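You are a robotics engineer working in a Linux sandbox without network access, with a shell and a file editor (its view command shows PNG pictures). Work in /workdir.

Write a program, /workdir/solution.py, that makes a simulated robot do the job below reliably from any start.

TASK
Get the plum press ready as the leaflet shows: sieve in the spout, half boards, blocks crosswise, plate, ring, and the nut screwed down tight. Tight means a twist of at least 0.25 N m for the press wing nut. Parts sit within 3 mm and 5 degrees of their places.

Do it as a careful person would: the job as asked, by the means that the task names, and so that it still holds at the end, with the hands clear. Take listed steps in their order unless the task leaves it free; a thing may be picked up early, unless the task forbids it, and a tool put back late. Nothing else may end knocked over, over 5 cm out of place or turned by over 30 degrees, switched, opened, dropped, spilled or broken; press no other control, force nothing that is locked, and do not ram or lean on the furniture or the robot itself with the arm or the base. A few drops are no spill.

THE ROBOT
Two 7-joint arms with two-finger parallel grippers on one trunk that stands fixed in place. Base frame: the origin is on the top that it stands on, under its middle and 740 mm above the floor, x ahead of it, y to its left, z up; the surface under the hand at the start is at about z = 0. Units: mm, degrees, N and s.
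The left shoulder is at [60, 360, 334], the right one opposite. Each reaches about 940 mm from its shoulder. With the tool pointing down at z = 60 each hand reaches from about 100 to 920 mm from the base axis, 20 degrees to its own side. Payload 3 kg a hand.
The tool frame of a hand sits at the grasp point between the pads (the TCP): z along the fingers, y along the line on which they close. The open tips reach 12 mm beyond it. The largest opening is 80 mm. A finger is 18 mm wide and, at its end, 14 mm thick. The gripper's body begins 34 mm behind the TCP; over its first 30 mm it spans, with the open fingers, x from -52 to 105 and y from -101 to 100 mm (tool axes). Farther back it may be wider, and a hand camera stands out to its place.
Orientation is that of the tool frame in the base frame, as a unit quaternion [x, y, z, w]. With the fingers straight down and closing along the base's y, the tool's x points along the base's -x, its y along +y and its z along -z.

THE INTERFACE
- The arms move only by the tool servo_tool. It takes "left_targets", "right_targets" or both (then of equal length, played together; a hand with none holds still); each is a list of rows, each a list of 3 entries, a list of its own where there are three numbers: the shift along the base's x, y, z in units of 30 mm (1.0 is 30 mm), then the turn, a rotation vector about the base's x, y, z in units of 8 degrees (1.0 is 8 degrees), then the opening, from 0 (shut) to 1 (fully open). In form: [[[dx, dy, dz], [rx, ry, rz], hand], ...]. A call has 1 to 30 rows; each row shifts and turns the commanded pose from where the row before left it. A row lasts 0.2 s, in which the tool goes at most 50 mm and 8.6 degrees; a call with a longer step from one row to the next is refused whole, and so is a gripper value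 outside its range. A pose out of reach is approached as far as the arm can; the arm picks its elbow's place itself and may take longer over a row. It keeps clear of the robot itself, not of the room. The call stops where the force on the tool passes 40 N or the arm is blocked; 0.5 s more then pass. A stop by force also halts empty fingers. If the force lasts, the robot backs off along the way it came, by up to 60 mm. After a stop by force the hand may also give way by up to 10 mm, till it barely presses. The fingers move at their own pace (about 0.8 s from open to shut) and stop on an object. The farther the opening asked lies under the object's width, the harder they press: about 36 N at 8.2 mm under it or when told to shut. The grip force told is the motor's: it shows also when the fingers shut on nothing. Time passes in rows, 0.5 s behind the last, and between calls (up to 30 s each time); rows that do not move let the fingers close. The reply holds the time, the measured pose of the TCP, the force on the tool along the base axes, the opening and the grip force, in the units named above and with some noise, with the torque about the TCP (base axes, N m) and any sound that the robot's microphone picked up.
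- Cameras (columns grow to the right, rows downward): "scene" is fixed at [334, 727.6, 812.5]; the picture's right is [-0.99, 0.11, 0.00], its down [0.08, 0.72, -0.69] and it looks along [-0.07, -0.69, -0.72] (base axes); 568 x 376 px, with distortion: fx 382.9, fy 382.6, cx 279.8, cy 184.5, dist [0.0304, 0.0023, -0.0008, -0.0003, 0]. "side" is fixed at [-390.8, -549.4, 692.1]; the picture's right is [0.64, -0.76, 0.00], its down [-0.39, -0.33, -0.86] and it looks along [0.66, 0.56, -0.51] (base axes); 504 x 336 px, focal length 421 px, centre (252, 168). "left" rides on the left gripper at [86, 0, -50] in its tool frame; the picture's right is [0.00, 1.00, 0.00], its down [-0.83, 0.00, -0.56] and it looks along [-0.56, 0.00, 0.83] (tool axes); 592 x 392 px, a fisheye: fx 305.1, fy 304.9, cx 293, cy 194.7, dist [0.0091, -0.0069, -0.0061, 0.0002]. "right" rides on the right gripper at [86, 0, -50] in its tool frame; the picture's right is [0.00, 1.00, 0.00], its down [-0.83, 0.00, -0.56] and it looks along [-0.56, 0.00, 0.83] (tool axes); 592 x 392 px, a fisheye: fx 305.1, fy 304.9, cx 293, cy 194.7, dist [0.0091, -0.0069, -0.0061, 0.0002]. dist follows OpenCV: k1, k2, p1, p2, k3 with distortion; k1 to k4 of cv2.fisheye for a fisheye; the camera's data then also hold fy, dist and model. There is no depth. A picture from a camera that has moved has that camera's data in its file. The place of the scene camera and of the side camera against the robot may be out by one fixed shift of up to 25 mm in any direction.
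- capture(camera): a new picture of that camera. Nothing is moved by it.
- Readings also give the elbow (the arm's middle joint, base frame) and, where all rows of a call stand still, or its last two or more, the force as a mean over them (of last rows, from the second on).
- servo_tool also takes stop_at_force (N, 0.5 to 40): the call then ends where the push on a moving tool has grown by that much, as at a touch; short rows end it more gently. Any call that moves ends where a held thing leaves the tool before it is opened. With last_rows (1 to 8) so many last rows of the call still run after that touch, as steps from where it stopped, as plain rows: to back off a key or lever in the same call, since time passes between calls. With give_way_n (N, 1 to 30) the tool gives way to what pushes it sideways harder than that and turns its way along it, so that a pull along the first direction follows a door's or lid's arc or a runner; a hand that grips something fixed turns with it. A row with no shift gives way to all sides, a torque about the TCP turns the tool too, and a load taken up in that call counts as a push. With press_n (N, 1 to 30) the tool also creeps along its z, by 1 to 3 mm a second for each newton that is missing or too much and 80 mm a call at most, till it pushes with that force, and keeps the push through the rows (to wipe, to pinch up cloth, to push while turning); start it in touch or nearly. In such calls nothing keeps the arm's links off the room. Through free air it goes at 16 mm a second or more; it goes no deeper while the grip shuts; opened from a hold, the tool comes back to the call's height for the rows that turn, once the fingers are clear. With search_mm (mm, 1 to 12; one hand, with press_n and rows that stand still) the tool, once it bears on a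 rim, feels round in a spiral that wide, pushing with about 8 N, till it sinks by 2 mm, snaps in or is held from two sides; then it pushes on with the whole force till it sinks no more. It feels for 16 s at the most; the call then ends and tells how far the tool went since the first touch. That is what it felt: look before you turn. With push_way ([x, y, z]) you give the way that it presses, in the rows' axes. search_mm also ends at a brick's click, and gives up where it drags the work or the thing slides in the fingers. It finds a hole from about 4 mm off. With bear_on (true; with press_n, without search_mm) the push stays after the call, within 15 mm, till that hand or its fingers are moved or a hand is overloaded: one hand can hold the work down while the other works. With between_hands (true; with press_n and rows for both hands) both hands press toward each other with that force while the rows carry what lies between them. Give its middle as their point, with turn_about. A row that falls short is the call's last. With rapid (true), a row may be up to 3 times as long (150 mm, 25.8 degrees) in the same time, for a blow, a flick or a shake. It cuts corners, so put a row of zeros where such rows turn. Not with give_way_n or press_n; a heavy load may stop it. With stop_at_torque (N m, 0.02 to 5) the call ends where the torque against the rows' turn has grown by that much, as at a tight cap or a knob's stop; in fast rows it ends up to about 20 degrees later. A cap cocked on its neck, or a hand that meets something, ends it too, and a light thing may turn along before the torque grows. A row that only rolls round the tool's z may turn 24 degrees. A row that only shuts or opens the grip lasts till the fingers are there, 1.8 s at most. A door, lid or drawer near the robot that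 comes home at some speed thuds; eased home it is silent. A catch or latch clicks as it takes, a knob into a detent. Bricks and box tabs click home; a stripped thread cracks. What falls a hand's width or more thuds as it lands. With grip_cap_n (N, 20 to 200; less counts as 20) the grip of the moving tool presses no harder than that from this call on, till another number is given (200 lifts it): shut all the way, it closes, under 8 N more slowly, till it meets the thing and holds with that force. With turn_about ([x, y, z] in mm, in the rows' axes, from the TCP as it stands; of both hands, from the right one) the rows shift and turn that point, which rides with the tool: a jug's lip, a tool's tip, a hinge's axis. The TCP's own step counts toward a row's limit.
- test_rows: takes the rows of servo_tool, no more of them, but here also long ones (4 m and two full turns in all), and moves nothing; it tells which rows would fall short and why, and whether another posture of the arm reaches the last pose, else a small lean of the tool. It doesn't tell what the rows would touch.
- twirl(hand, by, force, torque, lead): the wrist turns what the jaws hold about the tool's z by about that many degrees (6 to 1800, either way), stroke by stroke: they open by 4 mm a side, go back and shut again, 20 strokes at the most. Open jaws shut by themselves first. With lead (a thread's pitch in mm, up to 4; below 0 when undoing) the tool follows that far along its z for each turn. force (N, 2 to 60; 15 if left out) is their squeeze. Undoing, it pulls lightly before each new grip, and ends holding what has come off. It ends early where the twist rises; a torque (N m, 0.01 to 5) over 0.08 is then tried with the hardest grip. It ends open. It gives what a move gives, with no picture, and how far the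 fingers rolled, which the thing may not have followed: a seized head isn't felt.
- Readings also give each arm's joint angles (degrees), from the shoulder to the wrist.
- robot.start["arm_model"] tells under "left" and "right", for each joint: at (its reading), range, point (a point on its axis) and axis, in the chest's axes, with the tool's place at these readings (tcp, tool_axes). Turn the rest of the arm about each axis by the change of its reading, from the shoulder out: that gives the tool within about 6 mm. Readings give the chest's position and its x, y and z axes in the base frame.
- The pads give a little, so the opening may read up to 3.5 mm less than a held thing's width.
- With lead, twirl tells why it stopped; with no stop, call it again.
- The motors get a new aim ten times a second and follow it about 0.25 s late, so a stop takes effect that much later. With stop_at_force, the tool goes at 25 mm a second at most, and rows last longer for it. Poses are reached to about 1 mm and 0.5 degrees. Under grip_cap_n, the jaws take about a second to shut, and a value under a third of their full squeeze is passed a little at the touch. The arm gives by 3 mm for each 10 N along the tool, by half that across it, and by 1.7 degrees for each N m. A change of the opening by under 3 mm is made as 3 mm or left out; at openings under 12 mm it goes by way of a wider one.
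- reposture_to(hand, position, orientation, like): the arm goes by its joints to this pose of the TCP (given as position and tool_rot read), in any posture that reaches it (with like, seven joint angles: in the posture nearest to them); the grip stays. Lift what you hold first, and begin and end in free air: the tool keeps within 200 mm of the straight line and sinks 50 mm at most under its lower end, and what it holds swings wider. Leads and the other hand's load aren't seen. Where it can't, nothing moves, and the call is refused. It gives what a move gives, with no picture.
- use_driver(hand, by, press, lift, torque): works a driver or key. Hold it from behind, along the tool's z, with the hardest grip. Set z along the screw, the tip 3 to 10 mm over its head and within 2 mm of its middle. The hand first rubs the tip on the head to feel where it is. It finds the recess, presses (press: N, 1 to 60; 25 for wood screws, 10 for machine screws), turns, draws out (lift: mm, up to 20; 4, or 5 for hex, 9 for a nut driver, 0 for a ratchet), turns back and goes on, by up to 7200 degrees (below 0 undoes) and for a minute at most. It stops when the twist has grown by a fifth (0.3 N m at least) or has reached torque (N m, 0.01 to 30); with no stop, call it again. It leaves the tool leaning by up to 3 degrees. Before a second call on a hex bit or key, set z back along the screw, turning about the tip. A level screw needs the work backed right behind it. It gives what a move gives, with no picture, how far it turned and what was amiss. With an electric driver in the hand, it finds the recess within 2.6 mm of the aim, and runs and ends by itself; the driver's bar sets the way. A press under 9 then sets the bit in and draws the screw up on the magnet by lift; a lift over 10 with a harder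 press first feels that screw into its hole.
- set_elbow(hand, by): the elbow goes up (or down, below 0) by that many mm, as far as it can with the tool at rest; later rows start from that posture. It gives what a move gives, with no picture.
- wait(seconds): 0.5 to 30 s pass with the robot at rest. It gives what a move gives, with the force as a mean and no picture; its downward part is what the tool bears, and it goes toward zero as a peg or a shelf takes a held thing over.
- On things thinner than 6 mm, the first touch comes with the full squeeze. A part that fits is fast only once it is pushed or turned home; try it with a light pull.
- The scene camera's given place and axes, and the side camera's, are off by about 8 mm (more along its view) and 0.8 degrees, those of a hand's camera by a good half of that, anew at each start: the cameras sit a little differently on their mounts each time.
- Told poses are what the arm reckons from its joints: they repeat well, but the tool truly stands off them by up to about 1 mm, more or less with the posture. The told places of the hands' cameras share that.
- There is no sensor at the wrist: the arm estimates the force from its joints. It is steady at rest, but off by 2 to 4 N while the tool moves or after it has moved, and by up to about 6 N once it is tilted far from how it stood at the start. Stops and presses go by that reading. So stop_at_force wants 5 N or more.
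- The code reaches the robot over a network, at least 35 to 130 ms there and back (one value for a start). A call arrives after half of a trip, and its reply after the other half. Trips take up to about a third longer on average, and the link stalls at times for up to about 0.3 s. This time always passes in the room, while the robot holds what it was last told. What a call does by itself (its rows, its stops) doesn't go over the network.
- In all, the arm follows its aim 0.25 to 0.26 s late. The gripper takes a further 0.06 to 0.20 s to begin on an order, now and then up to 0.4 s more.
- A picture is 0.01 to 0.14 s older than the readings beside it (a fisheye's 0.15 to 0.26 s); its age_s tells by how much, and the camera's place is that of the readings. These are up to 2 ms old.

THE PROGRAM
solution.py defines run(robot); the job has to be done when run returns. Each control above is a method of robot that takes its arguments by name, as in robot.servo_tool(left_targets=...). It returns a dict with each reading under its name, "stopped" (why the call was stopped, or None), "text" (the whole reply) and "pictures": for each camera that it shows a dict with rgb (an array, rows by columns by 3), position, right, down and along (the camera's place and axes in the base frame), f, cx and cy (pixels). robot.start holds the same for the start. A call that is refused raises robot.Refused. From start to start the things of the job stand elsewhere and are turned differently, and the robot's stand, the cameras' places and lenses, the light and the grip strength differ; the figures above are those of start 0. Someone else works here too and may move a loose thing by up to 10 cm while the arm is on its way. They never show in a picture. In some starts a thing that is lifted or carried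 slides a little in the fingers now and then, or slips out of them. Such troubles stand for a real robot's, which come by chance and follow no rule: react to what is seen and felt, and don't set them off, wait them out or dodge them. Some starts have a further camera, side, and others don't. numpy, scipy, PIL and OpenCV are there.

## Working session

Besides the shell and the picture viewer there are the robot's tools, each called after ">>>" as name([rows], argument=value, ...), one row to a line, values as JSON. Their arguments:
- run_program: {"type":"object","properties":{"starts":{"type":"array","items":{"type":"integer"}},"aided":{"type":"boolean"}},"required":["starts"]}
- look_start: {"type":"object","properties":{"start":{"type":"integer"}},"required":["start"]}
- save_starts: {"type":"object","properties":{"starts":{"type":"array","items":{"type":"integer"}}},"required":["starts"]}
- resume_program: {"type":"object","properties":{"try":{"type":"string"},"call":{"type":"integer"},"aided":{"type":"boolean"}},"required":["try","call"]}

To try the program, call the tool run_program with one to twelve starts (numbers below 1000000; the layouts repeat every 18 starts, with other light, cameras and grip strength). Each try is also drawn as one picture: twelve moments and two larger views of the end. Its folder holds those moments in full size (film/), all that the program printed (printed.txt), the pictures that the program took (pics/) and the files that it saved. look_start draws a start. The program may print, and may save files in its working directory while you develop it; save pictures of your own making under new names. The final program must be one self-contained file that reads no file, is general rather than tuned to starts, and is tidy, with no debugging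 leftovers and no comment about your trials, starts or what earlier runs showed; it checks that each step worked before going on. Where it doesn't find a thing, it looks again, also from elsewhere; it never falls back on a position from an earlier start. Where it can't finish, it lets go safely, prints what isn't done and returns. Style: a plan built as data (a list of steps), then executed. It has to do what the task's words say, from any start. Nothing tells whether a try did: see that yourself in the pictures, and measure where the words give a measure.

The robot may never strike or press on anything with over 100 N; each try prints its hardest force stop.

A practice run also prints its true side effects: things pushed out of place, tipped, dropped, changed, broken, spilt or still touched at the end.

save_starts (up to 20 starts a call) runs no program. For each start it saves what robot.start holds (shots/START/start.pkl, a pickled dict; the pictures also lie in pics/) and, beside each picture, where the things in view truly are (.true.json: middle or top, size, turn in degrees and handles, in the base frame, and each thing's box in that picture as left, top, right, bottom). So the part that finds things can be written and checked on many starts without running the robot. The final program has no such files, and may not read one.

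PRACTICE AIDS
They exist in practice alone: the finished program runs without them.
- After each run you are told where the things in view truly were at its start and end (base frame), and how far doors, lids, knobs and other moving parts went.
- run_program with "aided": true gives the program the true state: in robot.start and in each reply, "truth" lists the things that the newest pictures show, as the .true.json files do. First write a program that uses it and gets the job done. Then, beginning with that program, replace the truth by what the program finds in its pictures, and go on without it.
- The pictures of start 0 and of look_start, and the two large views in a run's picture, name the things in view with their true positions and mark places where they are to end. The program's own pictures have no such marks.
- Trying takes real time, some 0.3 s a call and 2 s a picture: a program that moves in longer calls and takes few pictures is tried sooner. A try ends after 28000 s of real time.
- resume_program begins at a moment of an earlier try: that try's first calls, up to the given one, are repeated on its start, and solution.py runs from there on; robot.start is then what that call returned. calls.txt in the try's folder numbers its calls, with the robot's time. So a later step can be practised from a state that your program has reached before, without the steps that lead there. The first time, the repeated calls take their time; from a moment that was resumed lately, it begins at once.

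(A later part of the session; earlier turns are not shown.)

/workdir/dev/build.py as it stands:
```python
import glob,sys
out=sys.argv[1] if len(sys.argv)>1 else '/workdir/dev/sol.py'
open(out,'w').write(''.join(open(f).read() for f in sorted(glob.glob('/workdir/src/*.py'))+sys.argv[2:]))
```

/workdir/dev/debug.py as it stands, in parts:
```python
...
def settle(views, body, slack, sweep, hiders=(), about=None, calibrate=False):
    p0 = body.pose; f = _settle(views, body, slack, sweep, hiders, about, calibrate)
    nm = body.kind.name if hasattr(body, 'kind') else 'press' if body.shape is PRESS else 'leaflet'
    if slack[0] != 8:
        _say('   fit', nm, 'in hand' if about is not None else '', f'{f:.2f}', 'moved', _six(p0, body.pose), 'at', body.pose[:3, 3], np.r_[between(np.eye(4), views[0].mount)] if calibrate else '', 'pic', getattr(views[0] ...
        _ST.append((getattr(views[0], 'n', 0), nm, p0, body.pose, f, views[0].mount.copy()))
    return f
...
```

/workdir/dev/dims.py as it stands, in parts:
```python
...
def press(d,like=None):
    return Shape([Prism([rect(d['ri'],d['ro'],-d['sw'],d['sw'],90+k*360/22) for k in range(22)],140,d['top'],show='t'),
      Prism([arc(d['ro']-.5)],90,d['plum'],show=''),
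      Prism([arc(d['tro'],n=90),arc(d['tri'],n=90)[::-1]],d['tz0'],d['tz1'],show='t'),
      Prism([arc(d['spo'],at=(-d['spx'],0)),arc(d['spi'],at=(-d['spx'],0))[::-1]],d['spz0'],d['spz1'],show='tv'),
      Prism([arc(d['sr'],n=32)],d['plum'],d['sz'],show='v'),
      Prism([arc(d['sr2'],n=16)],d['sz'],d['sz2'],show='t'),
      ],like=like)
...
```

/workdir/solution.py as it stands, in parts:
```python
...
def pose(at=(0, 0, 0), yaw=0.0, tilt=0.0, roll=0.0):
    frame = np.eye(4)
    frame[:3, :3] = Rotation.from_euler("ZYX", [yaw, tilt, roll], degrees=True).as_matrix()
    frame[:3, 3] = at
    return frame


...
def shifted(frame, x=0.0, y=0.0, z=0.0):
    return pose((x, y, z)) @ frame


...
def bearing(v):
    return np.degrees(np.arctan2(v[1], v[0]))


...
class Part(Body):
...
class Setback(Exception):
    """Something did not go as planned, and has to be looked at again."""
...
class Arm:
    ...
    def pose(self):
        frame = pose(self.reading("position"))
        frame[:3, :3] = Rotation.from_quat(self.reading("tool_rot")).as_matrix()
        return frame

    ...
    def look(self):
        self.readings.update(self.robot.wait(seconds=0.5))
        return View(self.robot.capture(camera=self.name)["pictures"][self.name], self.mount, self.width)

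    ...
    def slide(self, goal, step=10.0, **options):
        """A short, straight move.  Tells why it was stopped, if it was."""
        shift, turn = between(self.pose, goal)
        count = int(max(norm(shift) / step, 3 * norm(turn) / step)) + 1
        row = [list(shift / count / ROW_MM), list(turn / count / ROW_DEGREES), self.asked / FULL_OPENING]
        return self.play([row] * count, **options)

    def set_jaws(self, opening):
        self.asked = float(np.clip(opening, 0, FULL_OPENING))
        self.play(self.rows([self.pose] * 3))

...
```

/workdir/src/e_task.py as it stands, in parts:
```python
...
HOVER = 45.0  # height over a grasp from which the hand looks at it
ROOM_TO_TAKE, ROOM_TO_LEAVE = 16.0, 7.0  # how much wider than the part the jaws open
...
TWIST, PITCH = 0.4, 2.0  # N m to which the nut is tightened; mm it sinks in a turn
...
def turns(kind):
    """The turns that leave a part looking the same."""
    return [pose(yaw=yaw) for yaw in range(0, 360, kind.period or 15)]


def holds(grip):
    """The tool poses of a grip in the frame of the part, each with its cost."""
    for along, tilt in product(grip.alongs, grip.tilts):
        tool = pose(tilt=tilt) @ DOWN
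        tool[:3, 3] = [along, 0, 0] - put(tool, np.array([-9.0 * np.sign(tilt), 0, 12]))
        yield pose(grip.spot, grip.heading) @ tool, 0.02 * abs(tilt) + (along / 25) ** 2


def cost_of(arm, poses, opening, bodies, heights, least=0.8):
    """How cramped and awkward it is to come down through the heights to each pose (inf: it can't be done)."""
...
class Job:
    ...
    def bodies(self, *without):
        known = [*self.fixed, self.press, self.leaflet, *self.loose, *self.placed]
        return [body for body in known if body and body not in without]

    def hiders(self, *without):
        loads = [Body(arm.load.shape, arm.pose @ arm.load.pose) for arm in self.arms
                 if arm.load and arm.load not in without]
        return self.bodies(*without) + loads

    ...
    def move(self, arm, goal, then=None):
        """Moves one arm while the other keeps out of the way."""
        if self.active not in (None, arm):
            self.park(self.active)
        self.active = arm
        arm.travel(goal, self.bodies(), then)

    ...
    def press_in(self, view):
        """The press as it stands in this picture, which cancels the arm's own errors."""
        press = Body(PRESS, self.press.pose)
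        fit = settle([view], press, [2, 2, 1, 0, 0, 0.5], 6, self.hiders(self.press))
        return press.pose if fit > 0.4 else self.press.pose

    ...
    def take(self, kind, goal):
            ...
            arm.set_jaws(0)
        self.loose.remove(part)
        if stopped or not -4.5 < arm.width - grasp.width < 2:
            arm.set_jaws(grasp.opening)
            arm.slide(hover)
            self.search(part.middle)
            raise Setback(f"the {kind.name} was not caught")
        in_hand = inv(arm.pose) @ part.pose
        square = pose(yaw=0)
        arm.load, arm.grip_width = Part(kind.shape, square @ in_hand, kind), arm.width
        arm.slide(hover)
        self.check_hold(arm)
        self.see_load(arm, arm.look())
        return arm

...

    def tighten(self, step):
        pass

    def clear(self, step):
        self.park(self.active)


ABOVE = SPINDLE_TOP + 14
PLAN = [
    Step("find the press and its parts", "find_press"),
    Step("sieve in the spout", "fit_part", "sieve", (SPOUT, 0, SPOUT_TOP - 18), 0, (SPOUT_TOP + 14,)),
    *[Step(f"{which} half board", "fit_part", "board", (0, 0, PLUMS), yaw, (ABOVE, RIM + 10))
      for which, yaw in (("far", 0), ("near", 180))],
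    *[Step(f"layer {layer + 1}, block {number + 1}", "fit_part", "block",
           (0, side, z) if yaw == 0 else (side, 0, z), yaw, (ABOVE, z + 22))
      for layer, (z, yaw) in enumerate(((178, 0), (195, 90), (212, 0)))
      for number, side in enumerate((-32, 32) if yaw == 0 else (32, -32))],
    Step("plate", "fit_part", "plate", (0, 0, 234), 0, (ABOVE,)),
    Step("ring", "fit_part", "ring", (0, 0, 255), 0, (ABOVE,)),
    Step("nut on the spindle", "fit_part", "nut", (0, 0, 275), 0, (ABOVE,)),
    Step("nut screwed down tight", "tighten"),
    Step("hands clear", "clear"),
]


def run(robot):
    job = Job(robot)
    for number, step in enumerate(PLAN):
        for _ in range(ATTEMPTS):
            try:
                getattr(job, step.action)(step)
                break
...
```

View /workdir/start0/pics/000_scene.png

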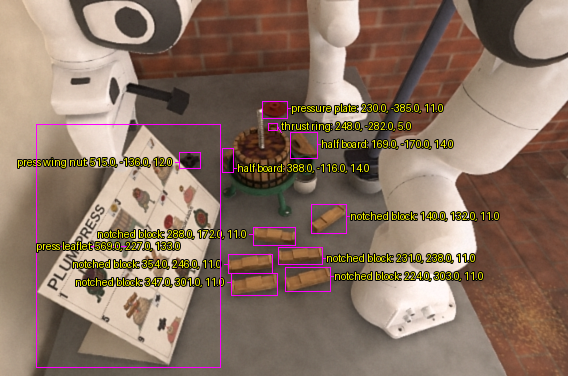

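```bash
cd /workdir && python - <<'EOF'
import re
s=open('src/e_task.py').read()
s=s.replace('''    def tighten(self, step):
        pass
''','''    def tighten(self, step):
        """Takes the nut by two wing tips, right over the spindle, and turns it till the twist is reached."""
        nut = self.placed[-1]
        grip = nut.kind.grips[0]
        opening, hold = grip.width + ROOM_TO_TAKE, next(holds(grip))[0]

        def upright(press, spin):
            yaw = bearing(nut.pose[:, 0])
            return pose((*press[:2, 3], nut.pose[2, 3]), yaw) @ spin @ hold

        options = list(product(self.arms, turns(nut.kind)))
        costs = [cost_of(arm, [upright(self.press.pose, spin)], opening, self.bodies(nut), (0, HOVER))[0]
                 + 0.5 * (arm is not self.active) for arm, spin in options]
        arm, spin = options[np.argmin(costs)]
        self.move(arm, shifted(upright(self.press.pose, spin), z=HOVER))
        arm.set_jaws(opening)
        view = arm.look()
        if settle([view], nut, [2, 2, 6, 2, 2, 10], 10, self.hiders(nut)) < 0.4:
            raise Setback("the nut is not to be seen on the spindle")
        if arm.slide(upright(self.press_in(view), spin), 5, stop_at_force=8):
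            arm.slide(shifted(arm.pose, z=HOVER))
            raise Setback("the fingers met something beside the nut")
        for _ in range(4):
            reply = self.robot.twirl(hand=arm.name, by=1080, force=20, torque=TWIST, lead=PITCH)
            arm.readings.update(reply)
            if reply["stopped"]:
                break
        arm.asked = arm.width
        arm.set_jaws(opening)
        arm.slide(shifted(arm.pose, z=HOVER))
''')
s=s.replace('''        square = pose(yaw=0)
        arm.load, arm.grip_width = Part(kind.shape, square @ in_hand, kind), arm.width
''','''        arm.load, arm.grip_width = Part(kind.shape, in_hand, kind), arm.width
''')
open('src/e_task.py','w').write(s)
EOF
python dev/build.py solution.py dev/debug.py && python -c "import ast;ast.parse(open('solution.py').read())"
```

```text
(no output)
```

>>> run_program(starts=[0,2,3])

```text
start 0: the program ran to its end; ended at 396 s after 297 calls; force stops 0; side effects: press half is still touched; picture: runs/011_start0/film.png
truly, at the start (base frame, mm): half board middle [169.0, -170.0, 14.0], turned -71.0 degrees; half board middle [388.0, -116.0, 14.0], turned -73.0 degrees; notched block middle [140.0, 132.0, 11.0], turned 33.0 degrees; notched block middle [231.0, 238.0, 11.0], turned 0.0 degrees; notched block middle [224.0, 303.0, 11.0], turned 9.0 degrees; notched block middle [288.0, 172.0, 11.0], turned -15.0 degrees; notched block middle [354.0, 246.0, 11.0], turned 3.0 degrees; notched block middle [347.0, 301.0, 11.0], turned 3.0 degrees; pressure plate middle [230.0, -385.0, 11.0], turned -112.0 degrees; thrust ring middle [248.0, -282.0, 5.0], turned -82.0 degrees; juice sieve middle [291.0, -204.0, 15.0], turned -81.0 degrees; press wing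 nut middle [515.0, -136.0, 12.0], turned -83.0 degrees; press leaflet middle [569.0, 227.0, 133.0], turned -104.0 degrees
truly, at the end (base frame, mm): half board middle [180.0, -77.0, 59.0], turned -97.0 degrees; half board middle [331.0, -1.0, 178.0], turned -90.0 degrees; notched block middle [140.0, 132.0, 11.0], turned 33.0 degrees; notched block middle [231.0, 238.0, 11.0], turned 0.0 degrees; notched block middle [224.0, 303.0, 11.0], turned 9.0 degrees; notched block middle [288.0, 172.0, 11.0], turned -15.0 degrees; notched block middle [354.0, 246.0, 11.0], turned 3.0 degrees; notched block middle [347.0, 301.0, 11.0], turned 3.0 degrees; pressure plate middle [230.0, -385.0, 11.0], turned -112.0 degrees; thrust ring middle [248.0, -282.0, 5.0], turned -82.0 degrees; juice sieve middle [183.0, 0.0, 99.0], turned 85.0 degrees; press wing nut middle [515.0, -136.0, 12.0], turned -83.0 degrees; enamel beaker middle [196.0, 23.0, 26.0], turned -81.0 degrees
near half board: the board was not caught
near half board: the board was not caught
near half board: the board was not caught
near half board: the board was not caught
near half board: the board was not caught
near half board: the board was not caught
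near half board: the board is not where it was
near half board: the board is not to be seen in the hand
Not done: near half board; layer 1, block 1; layer 1, block 2; layer 2, block 1; layer 2, block 2; layer 3, block 1; layer 3, block 2; plate; ring; nut on the spindle; nut screwed down tight; hands clear

start 2: the program ran to its end; ended at 236 s after 189 calls; force stops 0; side effects: none; picture: runs/011_start2/film.png
truly, at the start (base frame, mm): half board middle [216.0, -247.0, 14.0], turned -80.0 degrees; half board middle [347.0, -150.0, 14.0], turned -103.0 degrees; notched block middle [138.0, 115.0, 11.0], turned 19.0 degrees; notched block middle [162.0, 200.0, 11.0], turned 7.0 degrees; notched block middle [192.0, 292.0, 11.0], turned 41.0 degrees; notched block middle [339.0, 105.0, 11.0], turned 4.0 degrees; notched block middle [332.0, 220.0, 11.0], turned -13.0 degrees; notched block middle [423.0, 291.0, 11.0], turned 4.0 degrees; pressure plate middle [241.0, -381.0, 11.0], turned -84.0 degrees; thrust ring middle [345.0, -370.0, 5.0], turned -110.0 degrees; juice sieve middle [513.0, -247.0, 15.0], turned -117.0 degrees; press wing nut middle [473.0, -110.0, 12.0], turned -107.0 degrees; press leaflet middle [611.0, 182.0, 133.0], turned -90.0 degrees
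truly, at the end (base frame, mm): half board middle [215.0, -240.0, 14.0], turned -80.0 degrees; half board middle [347.0, -150.0, 14.0], turned -103.0 degrees; notched block middle [138.0, 115.0, 11.0], turned 19.0 degrees; notched block middle [162.0, 200.0, 11.0], turned 7.0 degrees; notched block middle [192.0, 292.0, 11.0], turned 41.0 degrees; notched block middle [339.0, 105.0, 11.0], turned 4.0 degrees; notched block middle [332.0, 220.0, 11.0], turned -13.0 degrees; notched block middle [423.0, 291.0, 11.0], turned 4.0 degrees; pressure plate middle [241.0, -381.0, 11.0], turned -84.0 degrees; thrust ring middle [345.0, -370.0, 5.0], turned -110.0 degrees; juice sieve middle [183.0, 0.0, 99.0], turned 41.0 degrees; press wing nut middle [473.0, -110.0, 12.0], turned -107.0 degrees; enamel beaker middle [183.0, 0.0, 26.0], turned -90.0 degrees
far half board: the board was not caught
far half board: the board was not caught
far half board: the board was not caught
far half board: the board was not caught
far half board: the board was not caught
far half board: the board was not caught
far half board: the board was not caught
far half board: the board was not caught
Not done: far half board; near half board; layer 1, block 1; layer 1, block 2; layer 2, block 1; layer 2, block 2; layer 3, block 1; layer 3, block 2; plate; ring; nut on the spindle; nut screwed down tight; hands clear

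start 3: the program ran to its end; ended at 224 s after 187 calls; force stops 0; side effects: none; picture: runs/011_start3/film.png
truly, at the start (base frame, mm): half board middle [218.0, -268.0, 14.0], turned -60.0 degrees; half board middle [362.0, -184.0, 14.0], turned -113.0 degrees; notched block middle [251.0, 105.0, 11.0], turned -26.0 degrees; notched block middle [219.0, 198.0, 11.0], turned -9.0 degrees; notched block middle [199.0, 273.0, 11.0], turned -1.0 degrees; notched block middle [433.0, 126.0, 11.0], turned -4.0 degrees; notched block middle [346.0, 189.0, 11.0], turned 20.0 degrees; notched block middle [358.0, 293.0, 11.0], turned 24.0 degrees; pressure plate middle [276.0, -448.0, 11.0], turned -113.0 degrees; thrust ring middle [382.0, -362.0, 5.0], turned -63.0 degrees; juice sieve middle [472.0, -276.0, 15.0], turned -125.0 degrees; press wing nut middle [500.0, -180.0, 12.0], turned -101.0 degrees; press leaflet middle [651.0, 182.0, 133.0], turned -74.0 degrees
truly, at the end (base frame, mm): half board middle [309.0, -305.0, 14.0], turned -65.0 degrees; half board middle [362.0, -184.0, 14.0], turned -113.0 degrees; notched block middle [251.0, 105.0, 11.0], turned -26.0 degrees; notched block middle [219.0, 198.0, 11.0], turned -9.0 degrees; notched block middle [199.0, 273.0, 11.0], turned -1.0 degrees; notched block middle [433.0, 126.0, 11.0], turned -4.0 degrees; notched block middle [346.0, 189.0, 11.0], turned 20.0 degrees; notched block middle [358.0, 293.0, 11.0], turned 24.0 degrees; pressure plate middle [276.0, -448.0, 11.0], turned -113.0 degrees; thrust ring middle [382.0, -362.0, 5.0], turned -63.0 degrees; juice sieve middle [233.0, -49.0, 99.0], turned 13.0 degrees; press wing nut middle [500.0, -180.0, 12.0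], turned -101.0 degrees; enamel beaker middle [233.0, -50.0, 26.0], turned -90.0 degrees
far half board: the board was not caught
far half board: the board was not caught
far half board: the board is not where it was
far half board: the board was not caught
far half board: the board was not caught
far half board: the board was not caught
far half board: the board was not caught
far half board: the board was not caught
Not done: far half board; near half board; layer 1, block 1; layer 1, block 2; layer 2, block 1; layer 2, block 2; layer 3, block 1; layer 3, block 2; plate; ring; nut on the spindle; nut screwed down tight; hands clear
```

```bash
cd /workdir && cut -c1-220 runs/011_start0/debug.txt | head -150
```

```text
[0 0] STEP find the press and its parts
[2 2]   travel left [322. -14. 390.  14.  34.  -0.] err [-0.4  0.2  0.   0.  -0.3  0.1] q [  6. -20.   4. 129.   7. 104.   9.]
[6 5]   travel right [322.  14. 390. -14.  34.  -0.] err [ 0.3 -0.2  0.  -0.2 -0.2  0.2] q [  6. -20.   4. 129.   6. 104.   9.]
[10 9]   travel left [280.  16. 400. -16.  25.   0.] err [-0.9  0.  -0.4 -0.2  0.3  0. ] q [ -2. -34.  -8. 138.  -8. 100.  -8.]
[12 12]   travel right [452.  52. 345. -65.  34.  -0.] err [-0.8  0.2  0.1  0.2 -0.1  0.1] q [ 18.  -6.  21. 123.  29.  86.  44.]
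[16 14]   travel right [419.  65. 411. -78.  10.   0.] err [ 0.  -0.5  0.1  0.1  0.2 -0.4] q [ 24. -28.  30. 130.  23.  80.  59.]
[20 20]   travel right [452.  62. 345.  65.  34.   0.] err [-0.7  0.5 -0.3  0.1 -0.   0.3] q [ 38.  -7.  34. 124. -24.  83. -48.]
[24 23]   travel right [421.  50. 353.  76.   5.   0.] err [-0.5 -0.2 -0.2  0.6 -0.3  0.4] q [ 37. -23.  14. 139.   1.  64. -78.]
[26 24]    fit press  0.93 moved [ 2.6 -4.3  0.   0.   0.   0. ] at [300.1   0.7   0. ] [-3.   3.9  0.1 -0.3  0.1  0.3] pic 14
[28 28]   travel right [315.  23. 350. -23.  34.  -0.] err [ 0.6  0.6  0.5  0.2 -0.2 -0.3] q [  6. -21.  10. 136.  12.  98.  13.]
[30 29]    fit press  0.93 moved [ 0.  -0.   0.   0.   0.   0.1] at [300.1   0.7   0. ] [-3.1  4.   0.1 -0.3  0.1  0.2] pic 14
[32 32]   travel right [279. -14. 400.  14.  25.   0.] err [-0.7 -0.7 -0.6  0.4 -0.  -0.1] q [ -4. -34.  -6. 139.  -6. 100.  -8.]
[34 35]   travel left [448. -51. 345.  65.  34.   0.] err [ 0.3  0.1 -0.2 -0.2  0.2  0.1] q [ 18.  -6.  21. 124.  29.  86.  44.]
[38 38]   travel left [415. -64. 411.  78.  10.   0.] err [-0.5  0.2 -0.5 -0.  -0.1  0.4] q [ 24. -29.  30. 131.  23.  80.  59.]
[42 43]   travel left [448. -61. 345. -65.  34.  -0.] err [-0.2 -0.4 -0.1  0.1  0.1 -0.3] q [ 38.  -7.  34. 124. -24.  83. -48.]
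[46 46]   travel left [417. -50. 353. -77.   5.   0.] err [ 0.2 -0.1 -0.1 -0.6 -0.1 -0. ] q [ 37. -24.  14. 140.   1.  64. -78.]
[48 47]    fit press  0.93 moved [ 0.2 -0.6  0.   0.   0.  -0.1] at [300.3   0.    0. ] [-4.9 -2.6  0.  -0.1  0.1 -0.1] pic 36
[50 52]   travel left [315. -22. 350.  22.  34.  -0.] err [ 0.2 -0.4 -0.2 -0.4  0.2  0.2] q [  6. -20.   9. 135.  11.  98.  12.]
[52 53]    fit press  0.91 moved [-0.   0.   0.   0.   0.  -0.1] at [300.3   0.1   0. ] [-4.4 -2.7 -0.3 -0.1 -0.  -0.1] pic 36
[52 53]    fit leaflet  0.64 moved [ 3.8 -2.3  0.   0.   0.   0.9] at [476.3 250.2   0. ]  pic 4
[52 53]    fit leaflet  0.51 moved [ 4.8  7.8 -0.   0.   0.   0.9] at [502.3 352.8  -0. ]  pic 4
[52 53]    fit leaflet  0.44 moved [ -1.9 -16.4   0.    0.    0.    0.7] at [455.6 168.6   0. ]  pic 4
[52 53]    fit leaflet  0.34 moved [ 2.6 -6.2  0.   0.   0.  -0.6] at [515.1 411.3   0. ]  pic 4
[52 53]    fit leaflet  0.35 moved [ 1.1 -7.5  0.   0.   0.   0.7] at [426.1  52.5   0. ]  pic 4
[52 53]    fit leaflet  0.29 moved [ 1.9 -4.   0.   0.   0.   1.4] at [631.9 586.    0. ]  pic 4
[52 53] STEP sieve in the spout
[54 63]   travel left [279.  15. 400. -15.  25.   0.] err [-0.3  1.3  0.2  0.2 -0.2  0.3] q [ -4. -34.  -6. 139.  -7. 100.  -7.]
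[56 66]   travel right [280.  34.  79. -64.  38.   0.] err [ 0.5 -0.9  0.4 -0.2  0.1  0.2] q [ 10.   5.  11. 160.  38.  49.  17.]
[57 67]   jaws 60.0 -> 60.0
[59 68]    fit sieve  0.92 moved [-0.6  0.4  0.1  0.   0.   0. ] at [ 291.  -203.1    0.1]  pic 59
[61 71]   slide right err [ 0.1 -0.2  0.1  0.3  0.  -0.3] F [-0.3  1.1  0.4] w 60.0 None
[62 73]   jaws 0 -> 42.2
[65 76]    fit sieve in hand 0.88 moved [ 0.7  0.5 -0.4  0.4  0.   0. ] at [ 291.3 -202.9   45.1]  pic 65
[68 89]   travel right [382.  71. 151.  64.  38.  -1.] err [0.6 0.4 0.3 0.  0.3 0.1] q [ 42.   6.  40. 143. -37.  64. -26.]
[70 90]    fit sieve in hand 0.91 moved [ 0.6  1.7 -0.4  0.8  0.3 -0. ] at [184.4   2.4 115.7]  pic 70
[70 90]    fit press  0.90 moved [-0.4  0.6 -0.3  0.   0.   0.1] at [299.9   0.7  -0.3]  pic 70
[71 91]   slide right err [ 0.2  0.7 -0.1  0.1 -0.2 -0.2] F [1.3 0.4 2.1] w 42.2 None
[73 92]    fit sieve in hand 0.89 moved [-0.2 -0.2  0.1 -0.3  0.1  0. ] at [183.2   1.  115.5]  pic 73
[73 92]    fit press  0.94 moved [-0.3  0.5 -0.3  0.   0.   0.1] at [299.9   0.6  -0.3]  pic 73
[75 96]   slide right err [-0.3  0.1  0.5  0.2 -0.  -0.2] F [1.1 0.5 5.9] w 42.2 None
[76 98]   jaws 50.2 -> 50.2
[79 101]    fit sieve  1.00 moved [-0.   0.   0.3  0.1  0.3 -0. ] at [182.8   0.7  83.5]  pic 79
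[79 101]    fit press  0.91 moved [-0.4  0.6 -0.5  0.   0.   0.1] at [299.9   0.7  -0.5]  pic 79
[79 101]   ERROR sieve [0.2 0.4] [-0.3  0.1  0. ]
[79 101] STEP far half board
[81 109]   travel right [279. -14. 400.  14.  25.   0.] err [ 0.5  0.8  0.4  0.1 -0.3 -0.1] q [ -4. -34.  -6. 139.  -6. 100.  -7.]
[83 115]   travel left [587. -55.  76. -18.  38.   0.] err [-0.7  0.3 -0.2 -0.1  0.1  0. ] q [ 42.  52.  22.  80. -24.  90.  -2.]
[84 116]   jaws 29.0 -> 29.2
[86 117]    fit board  0.98 moved [ 0.2 -0.3  0.3  0.   0.  -0.1] at [ 358.5 -124.8    0.3]  pic 86
[88 120]   slide left err [ 0.9 -0.5  0.   0.4  0.2 -0.2] F [-0.3  0.  -0.5] w 29.2 None
[89 122]   jaws 0 -> 12.5
[92 124]    fit board in hand 0.83 moved [ 1.1  0.4 -0.9  0.4 -0.6 -0.1] at [ 357.9 -124.6   44.7]  pic 92
[94 131]   travel left [461. -53. 326. -37.  38.  -0.] err [ 0.6 -0.1  0.3  0.   0.1  0.1] q [ 32.   7.  30. 111. -20.  98. -24.]
[96 132]    fit board in hand 0.91 moved [-0.2  0.4  0.4 -0.6 -0.1 -0.1] at [300.7   0.4 295.5]  pic 96
[96 132]    fit press  0.93 moved [ 0.  -0.1  0.1  0.   0.  -0. ] at [300.3   0.    0.1]  pic 96
[97 133]   slide left err [-1.1 -0.1 -0.5 -0.2 -0.  -0.4] F [-1.  -0.6 -1.2] w 12.5 None
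[99 134]    fit board in hand 0.93 moved [ 0.5 -0.  -0.2  0.2 -0.1  0.1] at [300.    0.1 294.1]  pic 99
[99 134]    fit press  0.92 moved [ 0.3 -0.   0.1  0.   0.  -0. ] at [300.6   0.    0.1]  pic 99
[100 139]   slide left err [-0.3 -0.2  0.3  0.1 -0.1  0.1] F [-0.6 -1.7 -0.4] w 12.5 None
[102 140]    fit board in hand 0.85 moved [-0.2 -0.2 -0.2 -0.1  0.   0.1] at [300.2  -0.4 184.4]  pic 102
[102 140]    fit press  0.94 moved [ 0.4 -0.3  0.3  0.   0.   0.1] at [300.7  -0.2   0.3]  pic 102
[104 144]   slide left err [-0.  -0.2  1.1  0.1 -0.3  0.4] F [-1.9 -0.8 -0.6] w 12.5 None
[105 145]   jaws 20.5 -> 20.5
[108 148]    fit board  0.97 moved [ 0.1 -0.  -0.4 -0.1 -0.2 -0.3] at [300.9  -0.6 163.9]  pic 108
[108 148]    fit press  0.98 moved [ 0.5 -0.2 -0.1  0.   0.   0.1] at [300.8  -0.1  -0.1]  pic 108
[108 148]   ERROR board [0.5 0.5] [ 0.  -0.6  0. ]
[108 148] STEP near half board
[109 148]   NOT REACHED  would fall short: row 18, 19, 20, 21, 22, 23, 24, 25, 26, 27, 28, 29, 30 (row 18: the arm would meet the other arm; short by 11.0 mm and 1.0 degrees; another posture of the arm reaches the last p
[110 148]   NOT REACHED hand would fall short: row 19, 20, 21, 22, 23, 24, 25, 26, 27, 28, 29, 30 (row 19: the arm would meet the other arm; short by 10.0 mm and 0.0 degrees; another posture of the arm reaches the last p
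[111 148]   NOT REACHED  would fall short: row 18, 19, 20, 21, 22, 23, 24, 25, 26, 27, 28, 29, 30 (row 18: the arm would meet the other arm; short by 13.0 mm and 1.0 degrees; another posture of the arm reaches the last p
[112 148]   NOT REACHED hand would fall short: row 19, 20, 21, 22, 23, 24, 25, 26, 27, 28, 29, 30 (row 19: the arm would meet the other arm; short by 15.0 mm and 0.0 degrees; another posture of the arm reaches the last p
[113 148]   NOT REACHED  would fall short: row 18, 19, 20, 21, 22, 23, 24, 25, 26, 27, 28, 29, 30 (row 18: the arm would meet the other arm; short by 16.0 mm and 1.0 degrees; another posture of the arm reaches the last p
[114 148]   NOT REACHED hand would fall short: row 19, 20, 21, 22, 23, 24, 25, 26, 27, 28, 29, 30 (row 19: the arm would meet the other arm; short by 18.0 mm and 0.0 degrees; another posture of the arm reaches the last p
[115 148]   NOT REACHED  would fall short: row 18, 19, 20, 21, 22, 23, 24, 25, 26, 27, 28, 29, 30 (row 18: the arm would meet the other arm; short by 18.0 mm and 1.0 degrees; another posture of the arm reaches the last p
[116 148]   NOT REACHED left hand would fall short: row 15, 16, 17 (row 15: the arm would meet the other arm; short by 16.0 mm and 1.0 degrees; another posture of the arm reaches the last pose)
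[119 158]   travel left [540. -77.  74. -84.  10.   0.] err [-0.1  0.  -0.2  0.1  0.  -0.2] q [ 49.  29.  29. 125. -41.  37. -52.]
[120 159]   jaws 51.0 -> 51.5
[122 160]    fit board  0.88 moved [-0.3  0.  -0.3  0.   0.   0.2] at [ 139.7 -180.3   -0.3]  pic 122
[124 163]   slide left err [ 0.4 -0.3 -0.3 -0.4  0.   0.1] F [-0.7 -0.1  1.5] w 51.5 None
[125 165]   jaws 0 -> 37.0
[126 166]   jaws 51.0 -> 51.0
[130 176]   travel left [279.  15. 400. -15.  25.   0.] err [ 0.2  0.4  1.1 -0.2 -0.2  0.2] q [-11. -34.  -0. 139.  -4. 100. -11.]
[132 178]   travel right [285.  48. 350. -48.  34.  -0.] err [-0.5  0.1 -0.5 -0.3 -0.1  0.2] q [ 13. -32.  18. 144.  24.  98.  23.]
[134 179] SETBACK Setback('the board was not caught')
[134 179] STEP near half board
[136 183]   travel right [279. -14. 400.  14.  25.   0.] err [-0.5  0.6  0.1  0.4  0.3  0. ] q [ -3. -34.  -6. 138.  -6. 101.  -7.]
[137 183]   NOT REACHED left hand would fall short: row 23, 24, 25, 26, 27, 28, 29, 30 (row 23: the arm would meet the other arm; short by 12.0 mm and 0.0 degrees; another posture of the arm reaches the last pose)
[138 183]   NOT REACHED left hand would fall short: row 23, 24, 25, 26, 27, 28, 29, 30 (row 23: the arm would meet the other arm; short by 16.0 mm and 0.0 degrees; another posture of the arm reaches the last pose)
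[139 183]   NOT REACHED left hand would fall short: row 23, 24, 25, 26, 27, 28, 29, 30 (row 23: the arm would meet the other arm; short by 19.0 mm and 0.0 degrees; another posture of the arm reaches the last pose)
[140 183]   NOT REACHED left hand would fall short: row 21, 22 (row 21: the arm would meet the other arm; short by 26.0 mm and 2.0 degrees; another posture of the arm reaches the last pose)
[143 192]   travel left [539. -77.  74. -84.  10.   0.] err [-0.7  0.1 -0.3  0.1 -0.2  0.2] q [ 49.  29.  28. 125. -41.  37. -51.]
[144 193]   jaws 51.0 -> 51.0
[146 194]    fit board  0.89 moved [ 0.8 -0.5 -0.3  0.   0.  -0. ] at [ 140.  -180.5   -0.3]  pic 146
[148 197]   slide left err [ 0.5 -0.2  0.5  0.  -0.1 -0.4] F [ 0.  -1.2  1.7] w 51.0 None
[149 198]   jaws 0 -> 37.0
[150 200]   jaws 51.0 -> 51.0
[154 209]   travel left [279.  15. 400. -15.  25.   0.] err [-0.3 -0.6  0.1 -0.3  0.3 -0.3] q [-12. -34.   1. 139.  -4. 100. -12.]
[156 211]   travel right [285.  48. 350. -48.  34.  -0.] err [-0.4 -0.2 -0.1 -0.7 -0.4  0.2] q [ 13. -32.  18. 144.  24.  98.  23.]
[158 212] SETBACK Setback('the board was not caught')
[158 212] STEP near half board
[160 216]   travel right [279. -14. 400.  14.  25.   0.] err [ 0.3  0.2 -0.3  0.4  0.1 -0.2] q [ -3. -34.  -7. 138.  -6. 100.  -7.]
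[161 216]   NOT REACHED left hand would fall short: row 23, 24, 25, 26, 27, 28, 29, 30 (row 23: the arm would meet the other arm; short by 10.0 mm and 0.0 degrees; another posture of the arm reaches the last pose)
[162 216]   NOT REACHED left hand would fall short: row 23, 24, 25, 26, 27, 28, 29, 30 (row 23: the arm would meet the other arm; short by 15.0 mm and 0.0 degrees; another posture of the arm reaches the last pose)
[163 216]   NOT REACHED left hand would fall short: row 23, 24, 25, 26, 27, 28, 29, 30 (row 23: the arm would meet the other arm; short by 19.0 mm and 0.0 degrees; another posture of the arm reaches the last pose)
[164 216]   NOT REACHED left hand would fall short: row 21, 22 (row 21: the arm would meet the other arm; short by 23.0 mm and 2.0 degrees; another posture of the arm reaches the last pose)
[167 225]   travel left [540. -77.  74. -84.  10.   0.] err [ 0.2  0.5  0.4 -0.3 -0.1  0.4] q [ 48.  29.  29. 126. -42.  37. -51.]
[168 226]   jaws 51.0 -> 51.0
[170 227]    fit board  0.87 moved [ 0.2 -0.9  0.1  0.   0.   0.5] at [ 139.9 -181.1    0.1]  pic 170
[172 230]   slide left err [ 0.1 -0.3  0.4  0.2 -0.2 -0.1] F [-0.4  0.7  2.2] w 51.0 None
[173 231]   jaws 0 -> 37.0
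[174 232]   jaws 51.0 -> 51.0
[178 242]   travel left [279.  15. 400. -15.  25.   0.] err [-0.8 -0.1 -0.3 -0.3 -0.   0.3] q [-13. -34.   2. 139.  -4. 100. -12.]
[180 244]   travel right [285.  48. 350. -48.  34.  -0.] err [ 0.1 -0.4  0.5 -0.6 -0.2  0.4] q [ 14. -32.  18. 144.  23.  98.  23.]
[182 246] SETBACK Setback('the board was not caught')
[182 246] STEP near half board
[184 249]   travel right [279. -14. 400.  14.  25.   0.] err [-0.3  0.1  0.3  0.6  0.1 -0.3] q [ -3. -34.  -7. 138.  -6. 100.  -7.]
[185 249]   NOT REACHED left hand would fall short: row 23, 24, 25, 26, 27, 28, 29, 30 (row 23: the arm would meet the other arm; short by 10.0 mm and 0.0 degrees; another posture of the arm reaches the last pose)
[186 249]   NOT REACHED left hand would fall short: row 23, 24, 25, 26, 27, 28, 29, 30 (row 23: the arm would meet the other arm; short by 10.0 mm and 0.0 degrees; another posture of the arm reaches the last pose)
[187 249]   NOT REACHED left hand would fall short: row 23, 24, 25, 26, 27, 28, 29, 30 (row 23: the arm would meet the other arm; short by 16.0 mm and 0.0 degrees; another posture of the arm reaches the last pose)
[188 249]   NOT REACHED left hand would fall short: row 23, 24, 25, 26, 27, 28, 29, 30 (row 23: the arm would meet the other arm; short by 16.0 mm and 0.0 degrees; another posture of the arm reaches the last pose)
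[189 249]   NOT REACHED left hand would fall short: row 23, 24, 25, 26, 27, 28, 29, 30 (row 23: the arm would meet the other arm; short by 19.0 mm and 0.0 degrees; another posture of the arm reaches the last pose)
[190 249]   NOT REACHED left hand would fall short: row 23, 24, 25, 26, 27, 28, 29, 30 (row 23: the arm would meet the other arm; short by 20.0 mm and 0.0 degrees; another posture of the arm reaches the last pose)
[191 249]   NOT REACHED left hand would fall short: row 21, 22 (row 21: the arm would meet the other arm; short by 25.0 mm and 2.0 degrees; another posture of the arm reaches the last pose)
[192 249]   NOT REACHED left hand would fall short: row 21, 22 (row 21: the arm would meet the other arm; short by 10.0 mm and 1.0 degrees; another posture of the arm reaches the last pose)
[195 259]   travel left [540. -77.  74. -85.  10.   0.] err [-0.3  0.8  0.  -0.1 -0.   0.3] q [ 48.  29.  30. 125. -42.  37. -51.]
[196 260]   jaws 51.0 -> 51.0
[198 261]    fit board  0.84 moved [ 0.4 -0.9 -0.1  0.   0.   0.8] at [ 140.1 -181.1   -0.1]  pic 198
[200 264]   slide left err [ 0.4 -0.1 -0.2  0.4 -0.1 -0.1] F [-1.  -1.4  0.8] w 51.0 None
[201 266]   jaws 0 -> 37.0
[202 267]   jaws 51.0 -> 51.0
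[206 276]   travel left [279.  15. 400. -15.  25.   0.] err [-0.8 -0.1  0.6 -0.2 -0.   0. ] q [-14. -34.   2. 139.  -4. 100. -12.]
[208 279]   travel right [285.  48. 350. -48.  34.  -0.] err [-0.3  0.2  0.4 -0.5 -0.2  0.3] q [ 14. -32.  18. 144.  23.  98.  23.]
[210 280] SETBACK Setback('the board was not caught')
[210 280] STEP near half board
[212 283]   travel right [279. -14. 400.  14.  25.   0.] err [ 0.   0.2 -0.4  0.2 -0.   0.1] q [ -2. -34.  -7. 139.  -7. 100.  -7.]
[213 283]   NOT REACHED left hand would fall short: row 23, 24, 25, 26, 27, 28, 29, 30 (row 23: the arm would meet the other arm; short by 9.0 mm and 0.0 degrees; another posture of the arm reaches the last pose)
[214 283]   NOT REACHED left hand would fall short: row 23, 24, 25, 26, 27, 28, 29, 30 (row 23: the arm would meet the other arm; short by 15.0 mm and 0.0 degrees; another posture of the arm reaches the last pose)
[215 283]   NOT REACHED left hand would fall short: row 23, 24, 25, 26, 27, 28, 29, 30 (row 23: the arm would meet the other arm; short by 17.0 mm and 0.0 degrees; another posture of the arm reaches the last pose)
[216 283]   NOT REACHED left hand would fall short: row 21, 22 (row 21: the arm would meet the other arm; short by 25.0 mm and 2.0 degrees; another posture of the arm reaches the last pose)
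[219 293]   travel left [540. -77.  74. -85.  10.   0.] err [ 0.3  1.2 -0.7  0.   0.   0.1] q [ 48.  29.  30. 125. -42.  37. -52.]
[220 294]   jaws 51.0 -> 51.0
[222 295]    fit board  0.89 moved [ 0.2 -0.6  0.1  0.   0.   0.3] at [ 139.8 -180.8    0.1]  pic 222
[224 298]   slide left err [-0.5  0.5  0.  -0.1 -0.  -0.2] F [-1.2 -1.8  1.5] w 51.0 None
[225 299]   jaws 0 -> 37.0
[226 300]   jaws 51.0 -> 51.0
[230 310]   travel left [279.  15. 400. -15.  25.   0.] err [ 0.1  0.2  0.2 -0.3  0.1  0.3] q [-14. -34.   2. 139.  -4. 100. -12.]
[232 312]   travel right [285.  48. 350. -48.  34.  -0.] err [ 0.3 -0.3  0.3 -0.4 -0.2 -0. ] q [ 14. -32.  18. 144.  23.  98.  23.]
[234 313] SETBACK Setback('the board was not caught')
[234 313] STEP near half board
[236 317]   travel right [279. -14. 400.  14.  25.   0.] err [ 0.2 -0.4 -0.2  0.2  0.1 -0.2] q [ -2. -34.  -7. 139.  -7. 100.  -7.]
```

View /workdir/runs/011_start0/film.png

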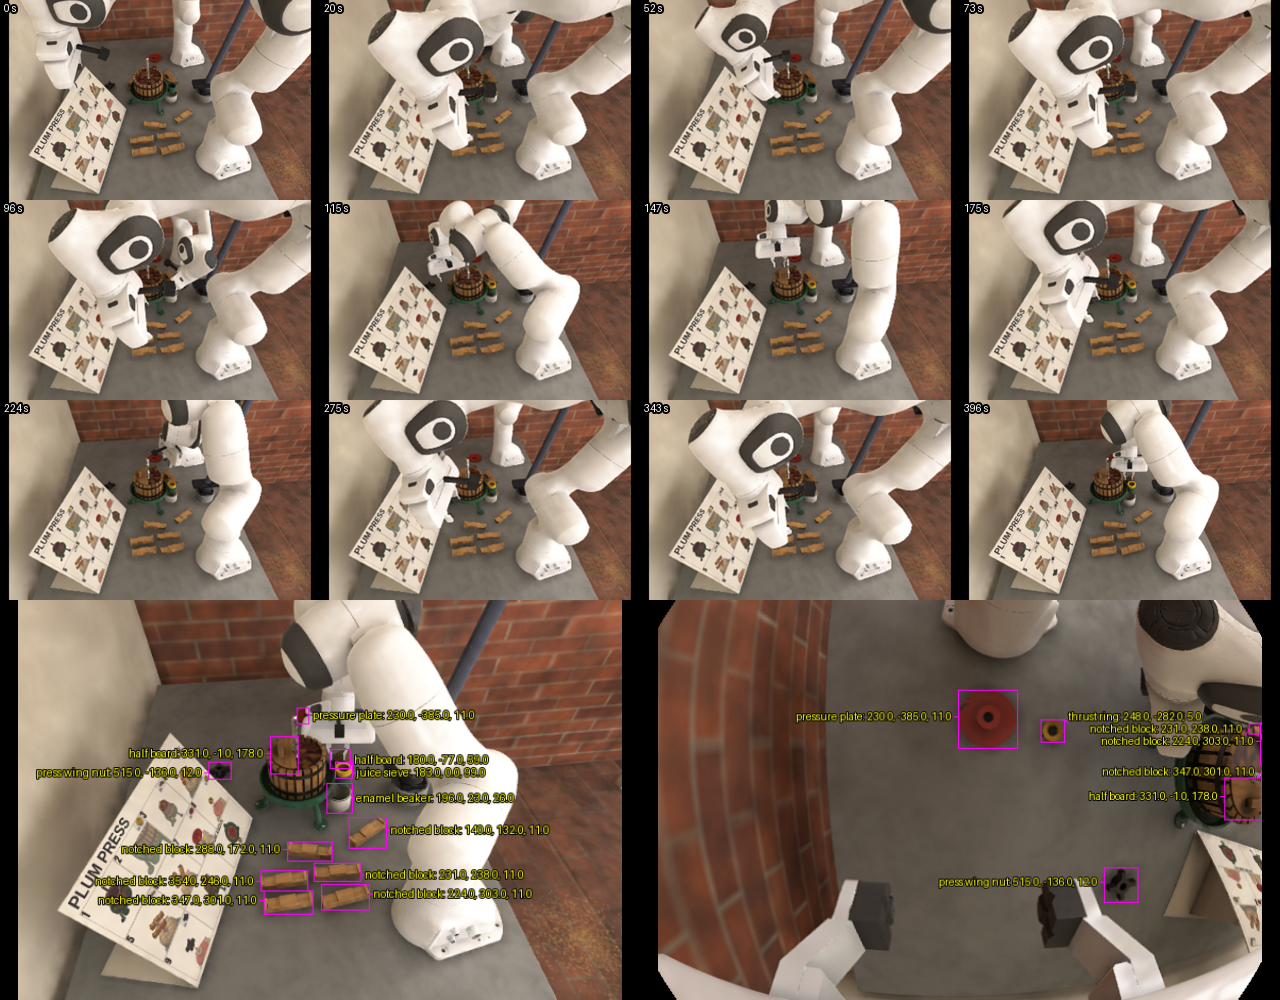

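```bash
cd /workdir && cut -c1-220 runs/011_start0/debug.txt | tail -n +151 | grep -v "NOT REACHED" | tail -32; ls runs/011_start0 runs/011_start0/pics | head -70 | tr '\n' ' '; echo; cut -c1-200 runs/011_start3/debug.txt | grep -v "NOT REACHED" | sed -n 46,100p
```

```text
[244 327]   jaws 51.0 -> 51.0
[246 328]    fit board  0.89 moved [ 0.5 -0.9 -0.1  0.   0.   0.3] at [ 139.7 -180.7   -0.1]  pic 246
[248 331]   slide left err [ 0.3 -0.1  0.2  0.   0.5 -0.1] F [-1.7 -2.   0.6] w 51.0 None
[249 333]   jaws 0 -> 37.0
[250 334]   jaws 51.0 -> 51.0
[254 343]   travel left [279.  15. 400. -15.  25.   0.] err [ 0.   0.6  0.2  0.  -0.2  0. ] q [-14. -34.   3. 139.  -4. 100. -12.]
[256 346]   travel right [285.  48. 350. -48.  34.  -0.] err [-0.7 -0.5  0.  -0.2 -0.1  0.2] q [ 14. -32.  17. 144.  24.  98.  23.]
[258 347] SETBACK Setback('the board was not caught')
[258 347] STEP near half board
[260 350]   travel right [279. -14. 400.  14.  25.   0.] err [ 0.4 -0.4  0.6  0.4  0.1  0. ] q [ -2. -34.  -7. 138.  -7. 100.  -7.]
[267 359]   travel left [539. -77.  74. -85.  10.   0.] err [ 0.4 -0.5  0.4  0.1  0.1 -0.1] q [ 46.  30.  31. 125. -43.  38. -51.]
[268 360]   jaws 51.0 -> 51.0
[270 361]    fit board  0.03 moved [-8.3  0.4  0.2  0.   0.   1.5] at [ 130.9 -179.2    0.2]  pic 270
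[273 370]   travel left [279.  15. 400. -15.  25.   0.] err [-0.8  0.4 -0.3  0.4 -0.   0. ] q [-15. -34.   4. 139.  -4. 100. -12.]
[275 372]   travel right [285.  48. 350. -48.  34.  -0.] err [-0.5  1.1 -0.8 -0.3 -0.4  0.3] q [ 14. -32.  18. 144.  24.  98.  23.]
[277 373] SETBACK Setback('the board is not where it was')
[277 373] STEP near half board
[279 377]   travel right [279. -14. 400.  14.  25.   0.] err [ 0.8 -1.   0.8  0.3  0.3 -0.4] q [ -4. -34.  -6. 138.  -6. 100.  -7.]
[288 386]   travel left [465. -75.  76. -23.  38.   0.] err [ 0.1  0.4 -0.1  0.2 -0.2 -0.2] q [ 40.  40.  41. 113. -34.  80.   6.]
[289 388]   jaws 43.0 -> 43.0
[291 389]    fit board  0.99 moved [ 0.5 -0.9  0.1  0.   0.  -0.1] at [146.8 -89.8   0.1]  pic 291
[293 392]   slide left err [-0.5 -0.4  0.   0.2 -0.1  0. ] F [-1.1 -1.4  1.4] w 43.0 None
[294 393]   jaws 0 -> 12.5
[297 396]    fit board in hand 0.11 moved [ 3.2 -0.2  0.8 -4.6 -2.2  0.3] at [150.3 -88.9  45.8]  pic 297
[297 396]    fit board in hand 0.08 moved [ 2.1 -4.7  2.  -4.9 -1.5  0.2] at [149.9 -86.9  46.8]  pic 297
[297 396]    fit board in hand 0.00 moved [-1.3 -7.7  4.1 -3.2  0.9  0.4] at [ 145.  -102.7   50.7]  pic 297
[297 396]    fit board in hand 0.06 moved [ 2.8 -4.4  1.1 -5.5 -1.1 -1. ] at [150.6 -86.9  51. ]  pic 297
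[297 396]    fit board in hand 0.06 moved [ 2.3  3.5 -5.5  1.7 -1.8  0.5] at [148.6 -91.4  34.6]  pic 297
[297 396]    fit board in hand 0.25 moved [ 1.7  5.4 -0.5  0.7 -0.9 -0.2] at [150.3 -69.8  45.6]  pic 297
[297 396]    fit board in hand 0.07 moved [ 4.3  8.6 -1.2  2.6 -2.6  1. ] at [149.8 -92.8  48.5]  pic 297
[297 396] SETBACK Setback('the board is not to be seen in the hand')
[297 396] END cpu 35
runs/011_start0: calls.txt debug.pkl debug.txt film film.png pics printed.txt solution.py  runs/011_start0/pics: 000_left.json 000_left.png 000_right.json 000_right.png 000_scene.json 000_scene.png 000_side.json 000_side.png 004_left.json 004_left.png 009_right.json 009_right.png 016_right.json 016_right.png 020_right.json 020_right.png 025_right.json 025_right.png 029_right.json 029_right.png 034_right.json 034_right.png 041_left.json 041_left.png 045_left.json 045_left.png 050_left.json 050_left.png 054_left.json 054_left.png 059_left.json 059_left.png 068_right.json 068_right.png 075_right.json 075_right.png 082_right.json 082_right.png 086_right.json 086_right.png 093_right.json 093_right.png 103_left.json 103_left.png 110_left.json 110_left.png 115_left.json 115_left.png 118_left.json 118_left.png 122_left.json 122_left.png 129_left.json 129_left.png 144_left.json 144_left.png 158_right.json 158_right.png 172_left.json 
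[82 102]   travel right [191.  30.  76.  -0.  45.  -0.] err [ 0.6  0.5 -0.  -0.3  0.3  0. ] q [  9.   6.  20. 162.  -2.  58.   2.]
[83 103]   jaws 51.0 -> 50.0
[85 104]    fit board  0.97 moved [-0.6  0.6 -0.6  0.   0.   0.1] at [ 191.5 -284.2   -0.6]  pic 85
[87 107]   slide right err [-0.1  0.2 -0.3 -0.  -0.4  0. ] F [ 0.2  0.7 -1.9] w 50.0 None
[88 108]   jaws 0 -> 37.0
[89 109]   jaws 51.0 -> 51.0
[92 114]   travel right [289.  33. 350. -33.  34.  -0.] err [ 0.4 -0.2  0.2 -0.1  0.4 -0.2] q [  5. -27.  16. 141.  18.  99.  15.]
[94 115] SETBACK Setback('the board was not caught')
[94 115] STEP far half board
[96 119]   travel right [191.  30.  76.  -0.  45.   0.] err [ 0.1  0.8 -0.3  0.1  0.3 -0.2] q [  8.   6.  21. 162.  -2.  58.   2.]
[97 120]   jaws 51.0 -> 51.0
[99 121]    fit board  0.98 moved [-0.3 -0.1 -0.5  0.   0.  -0.2] at [ 191.6 -284.2   -0.5]  pic 99
[101 124]   slide right err [-0.   0.1 -0.1 -0.1 -0.2  0. ] F [ 1.8  0.5 -0.5] w 51.0 None
[102 126]   jaws 0 -> 37.0
[103 127]   jaws 51.0 -> 51.0
[106 131]   travel right [289.  33. 350. -33.  34.  -0.] err [-0.2 -0.1  0.6 -0.2  0.2  0.1] q [  4. -28.  18. 141.  18.  99.  15.]
[108 132] SETBACK Setback('the board was not caught')
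[108 132] STEP far half board
[110 136]   travel right [191.  30.  76.  -0.  45.   0.] err [ 0.5  0.2  0.2 -0.1  0.2 -0. ] q [  7.   6.  22. 162.  -3.  58.   2.]
[111 138]   jaws 51.0 -> 51.0
[113 139]    fit board  0.04 moved [10.4  0.3  0.1  0.   0.   2.2] at [ 202.7 -284.2    0.1]  pic 113
[115 142]   travel right [289.  33. 350. -33.  34.  -0.] err [-0.3 -0.2 -0.3  0.1 -0.1  0.1] q [  4. -28.  18. 141.  18.  99.  14.]
[117 143] SETBACK Setback('the board is not where it was')
[117 143] STEP far half board
[119 147]   travel right [263.  13.  76.  13.  45.   0.] err [ 1.  -0.4  0.1  0.3  0.  -0.2] q [  1.  13.  15. 150. -10.  63.  -0.]
[120 148]   jaws 51.0 -> 51.0
[122 149]    fit board  0.98 moved [ 0.3 -0.3 -0.3  0.   0.  -0.1] at [ 281.5 -317.6   -0.3]  pic 122
[124 152]   slide right err [ 0.3  0.2 -1.1 -0.4  0.2  0.4] F [ 0.4 -0.2 -3.3] w 51.0 None
[125 154]   jaws 0 -> 37.0
[126 155]   jaws 51.0 -> 51.0
[129 159]   travel right [348.  11. 350. -11.  34.  -0.] err [-0.2  0.5  0.8  0.2 -0.2 -0.1] q [ -3. -14.  11. 129.   6.  99.   6.]
[131 160] SETBACK Setback('the board was not caught')
[131 160] STEP far half board
[133 163]   travel right [263.  13.  76.  13.  45.   0.] err [ 0.9  0.2  0.2  0.2 -0.2  0.4] q [  2.  13.  14. 150. -10.  63.  -0.]
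[134 164]   jaws 51.0 -> 51.0
[136 165]    fit board  0.99 moved [ 0.1 -0.  -0.4  0.   0.  -0.1] at [ 281.6 -318.1   -0.4]  pic 136
[138 168]   slide right err [ 0.9 -0.4  0.7  0.4  0.2 -0.1] F [ 1.1 -1.4 -3.5] w 51.0 None
[139 169]   jaws 0 -> 37.0
[140 170]   jaws 51.0 -> 51.0
[143 174]   travel right [348.  11. 350. -11.  34.  -0.] err [-0.7  0.5  0.5 -0.3 -0.   0.6] q [ -4. -14.  12. 129.   6.  99.   5.]
[145 176] SETBACK Setback('the board was not caught')
[145 176] STEP far half board
[147 179]   travel right [263.  13.  76.  13.  45.  -0.] err [ 0.3 -0.1  0.2  0.1  0.1 -0.3] q [  0.  13.  15. 150. -10.  63.  -0.]
[148 180]   jaws 51.0 -> 51.0
[150 181]    fit board  0.96 moved [-0.1  0.1 -0.4  0.   0.  -0.1] at [ 282.  -318.4   -0.4]  pic 150
[152 184]   slide right err [-0.2  0.7  0.1 -0.3  0.   0.1] F [ 0.1  0.  -2. ] w 51.0 None
[153 186]   jaws 0 -> 37.0
[154 187]   jaws 51.0 -> 51.0
[157 191]   travel right [348.  11. 350. -11.  34.  -0.] err [-0.1 -0.8  0.6  0.3 -0.2 -0.1] q [ -3. -14.  11. 129.   6.  98.   5.]
[159 192] SETBACK Setback('the board was not caught')
[159 192] STEP far half board
[161 195]   travel right [263.  13.  76.  12.  45.   0.] err [ 0.3  0.5 -0.1 -0.2 -0.2  0.1] q [ -2.  13.  18. 150. -11.  63.   1.]
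[162 196]   jaws 51.0 -> 51.0
[164 197]    fit board  0.97 moved [ 0.2 -0.1 -0.5  0.   0.  -0. ] at [ 281.6 -318.1   -0.5]  pic 164
[166 200]   slide right err [ 0.7 -0.1 -0.4  0.1  0.3  0. ] F [ 1.4  0.2 -1.5] w 51.0 None
```

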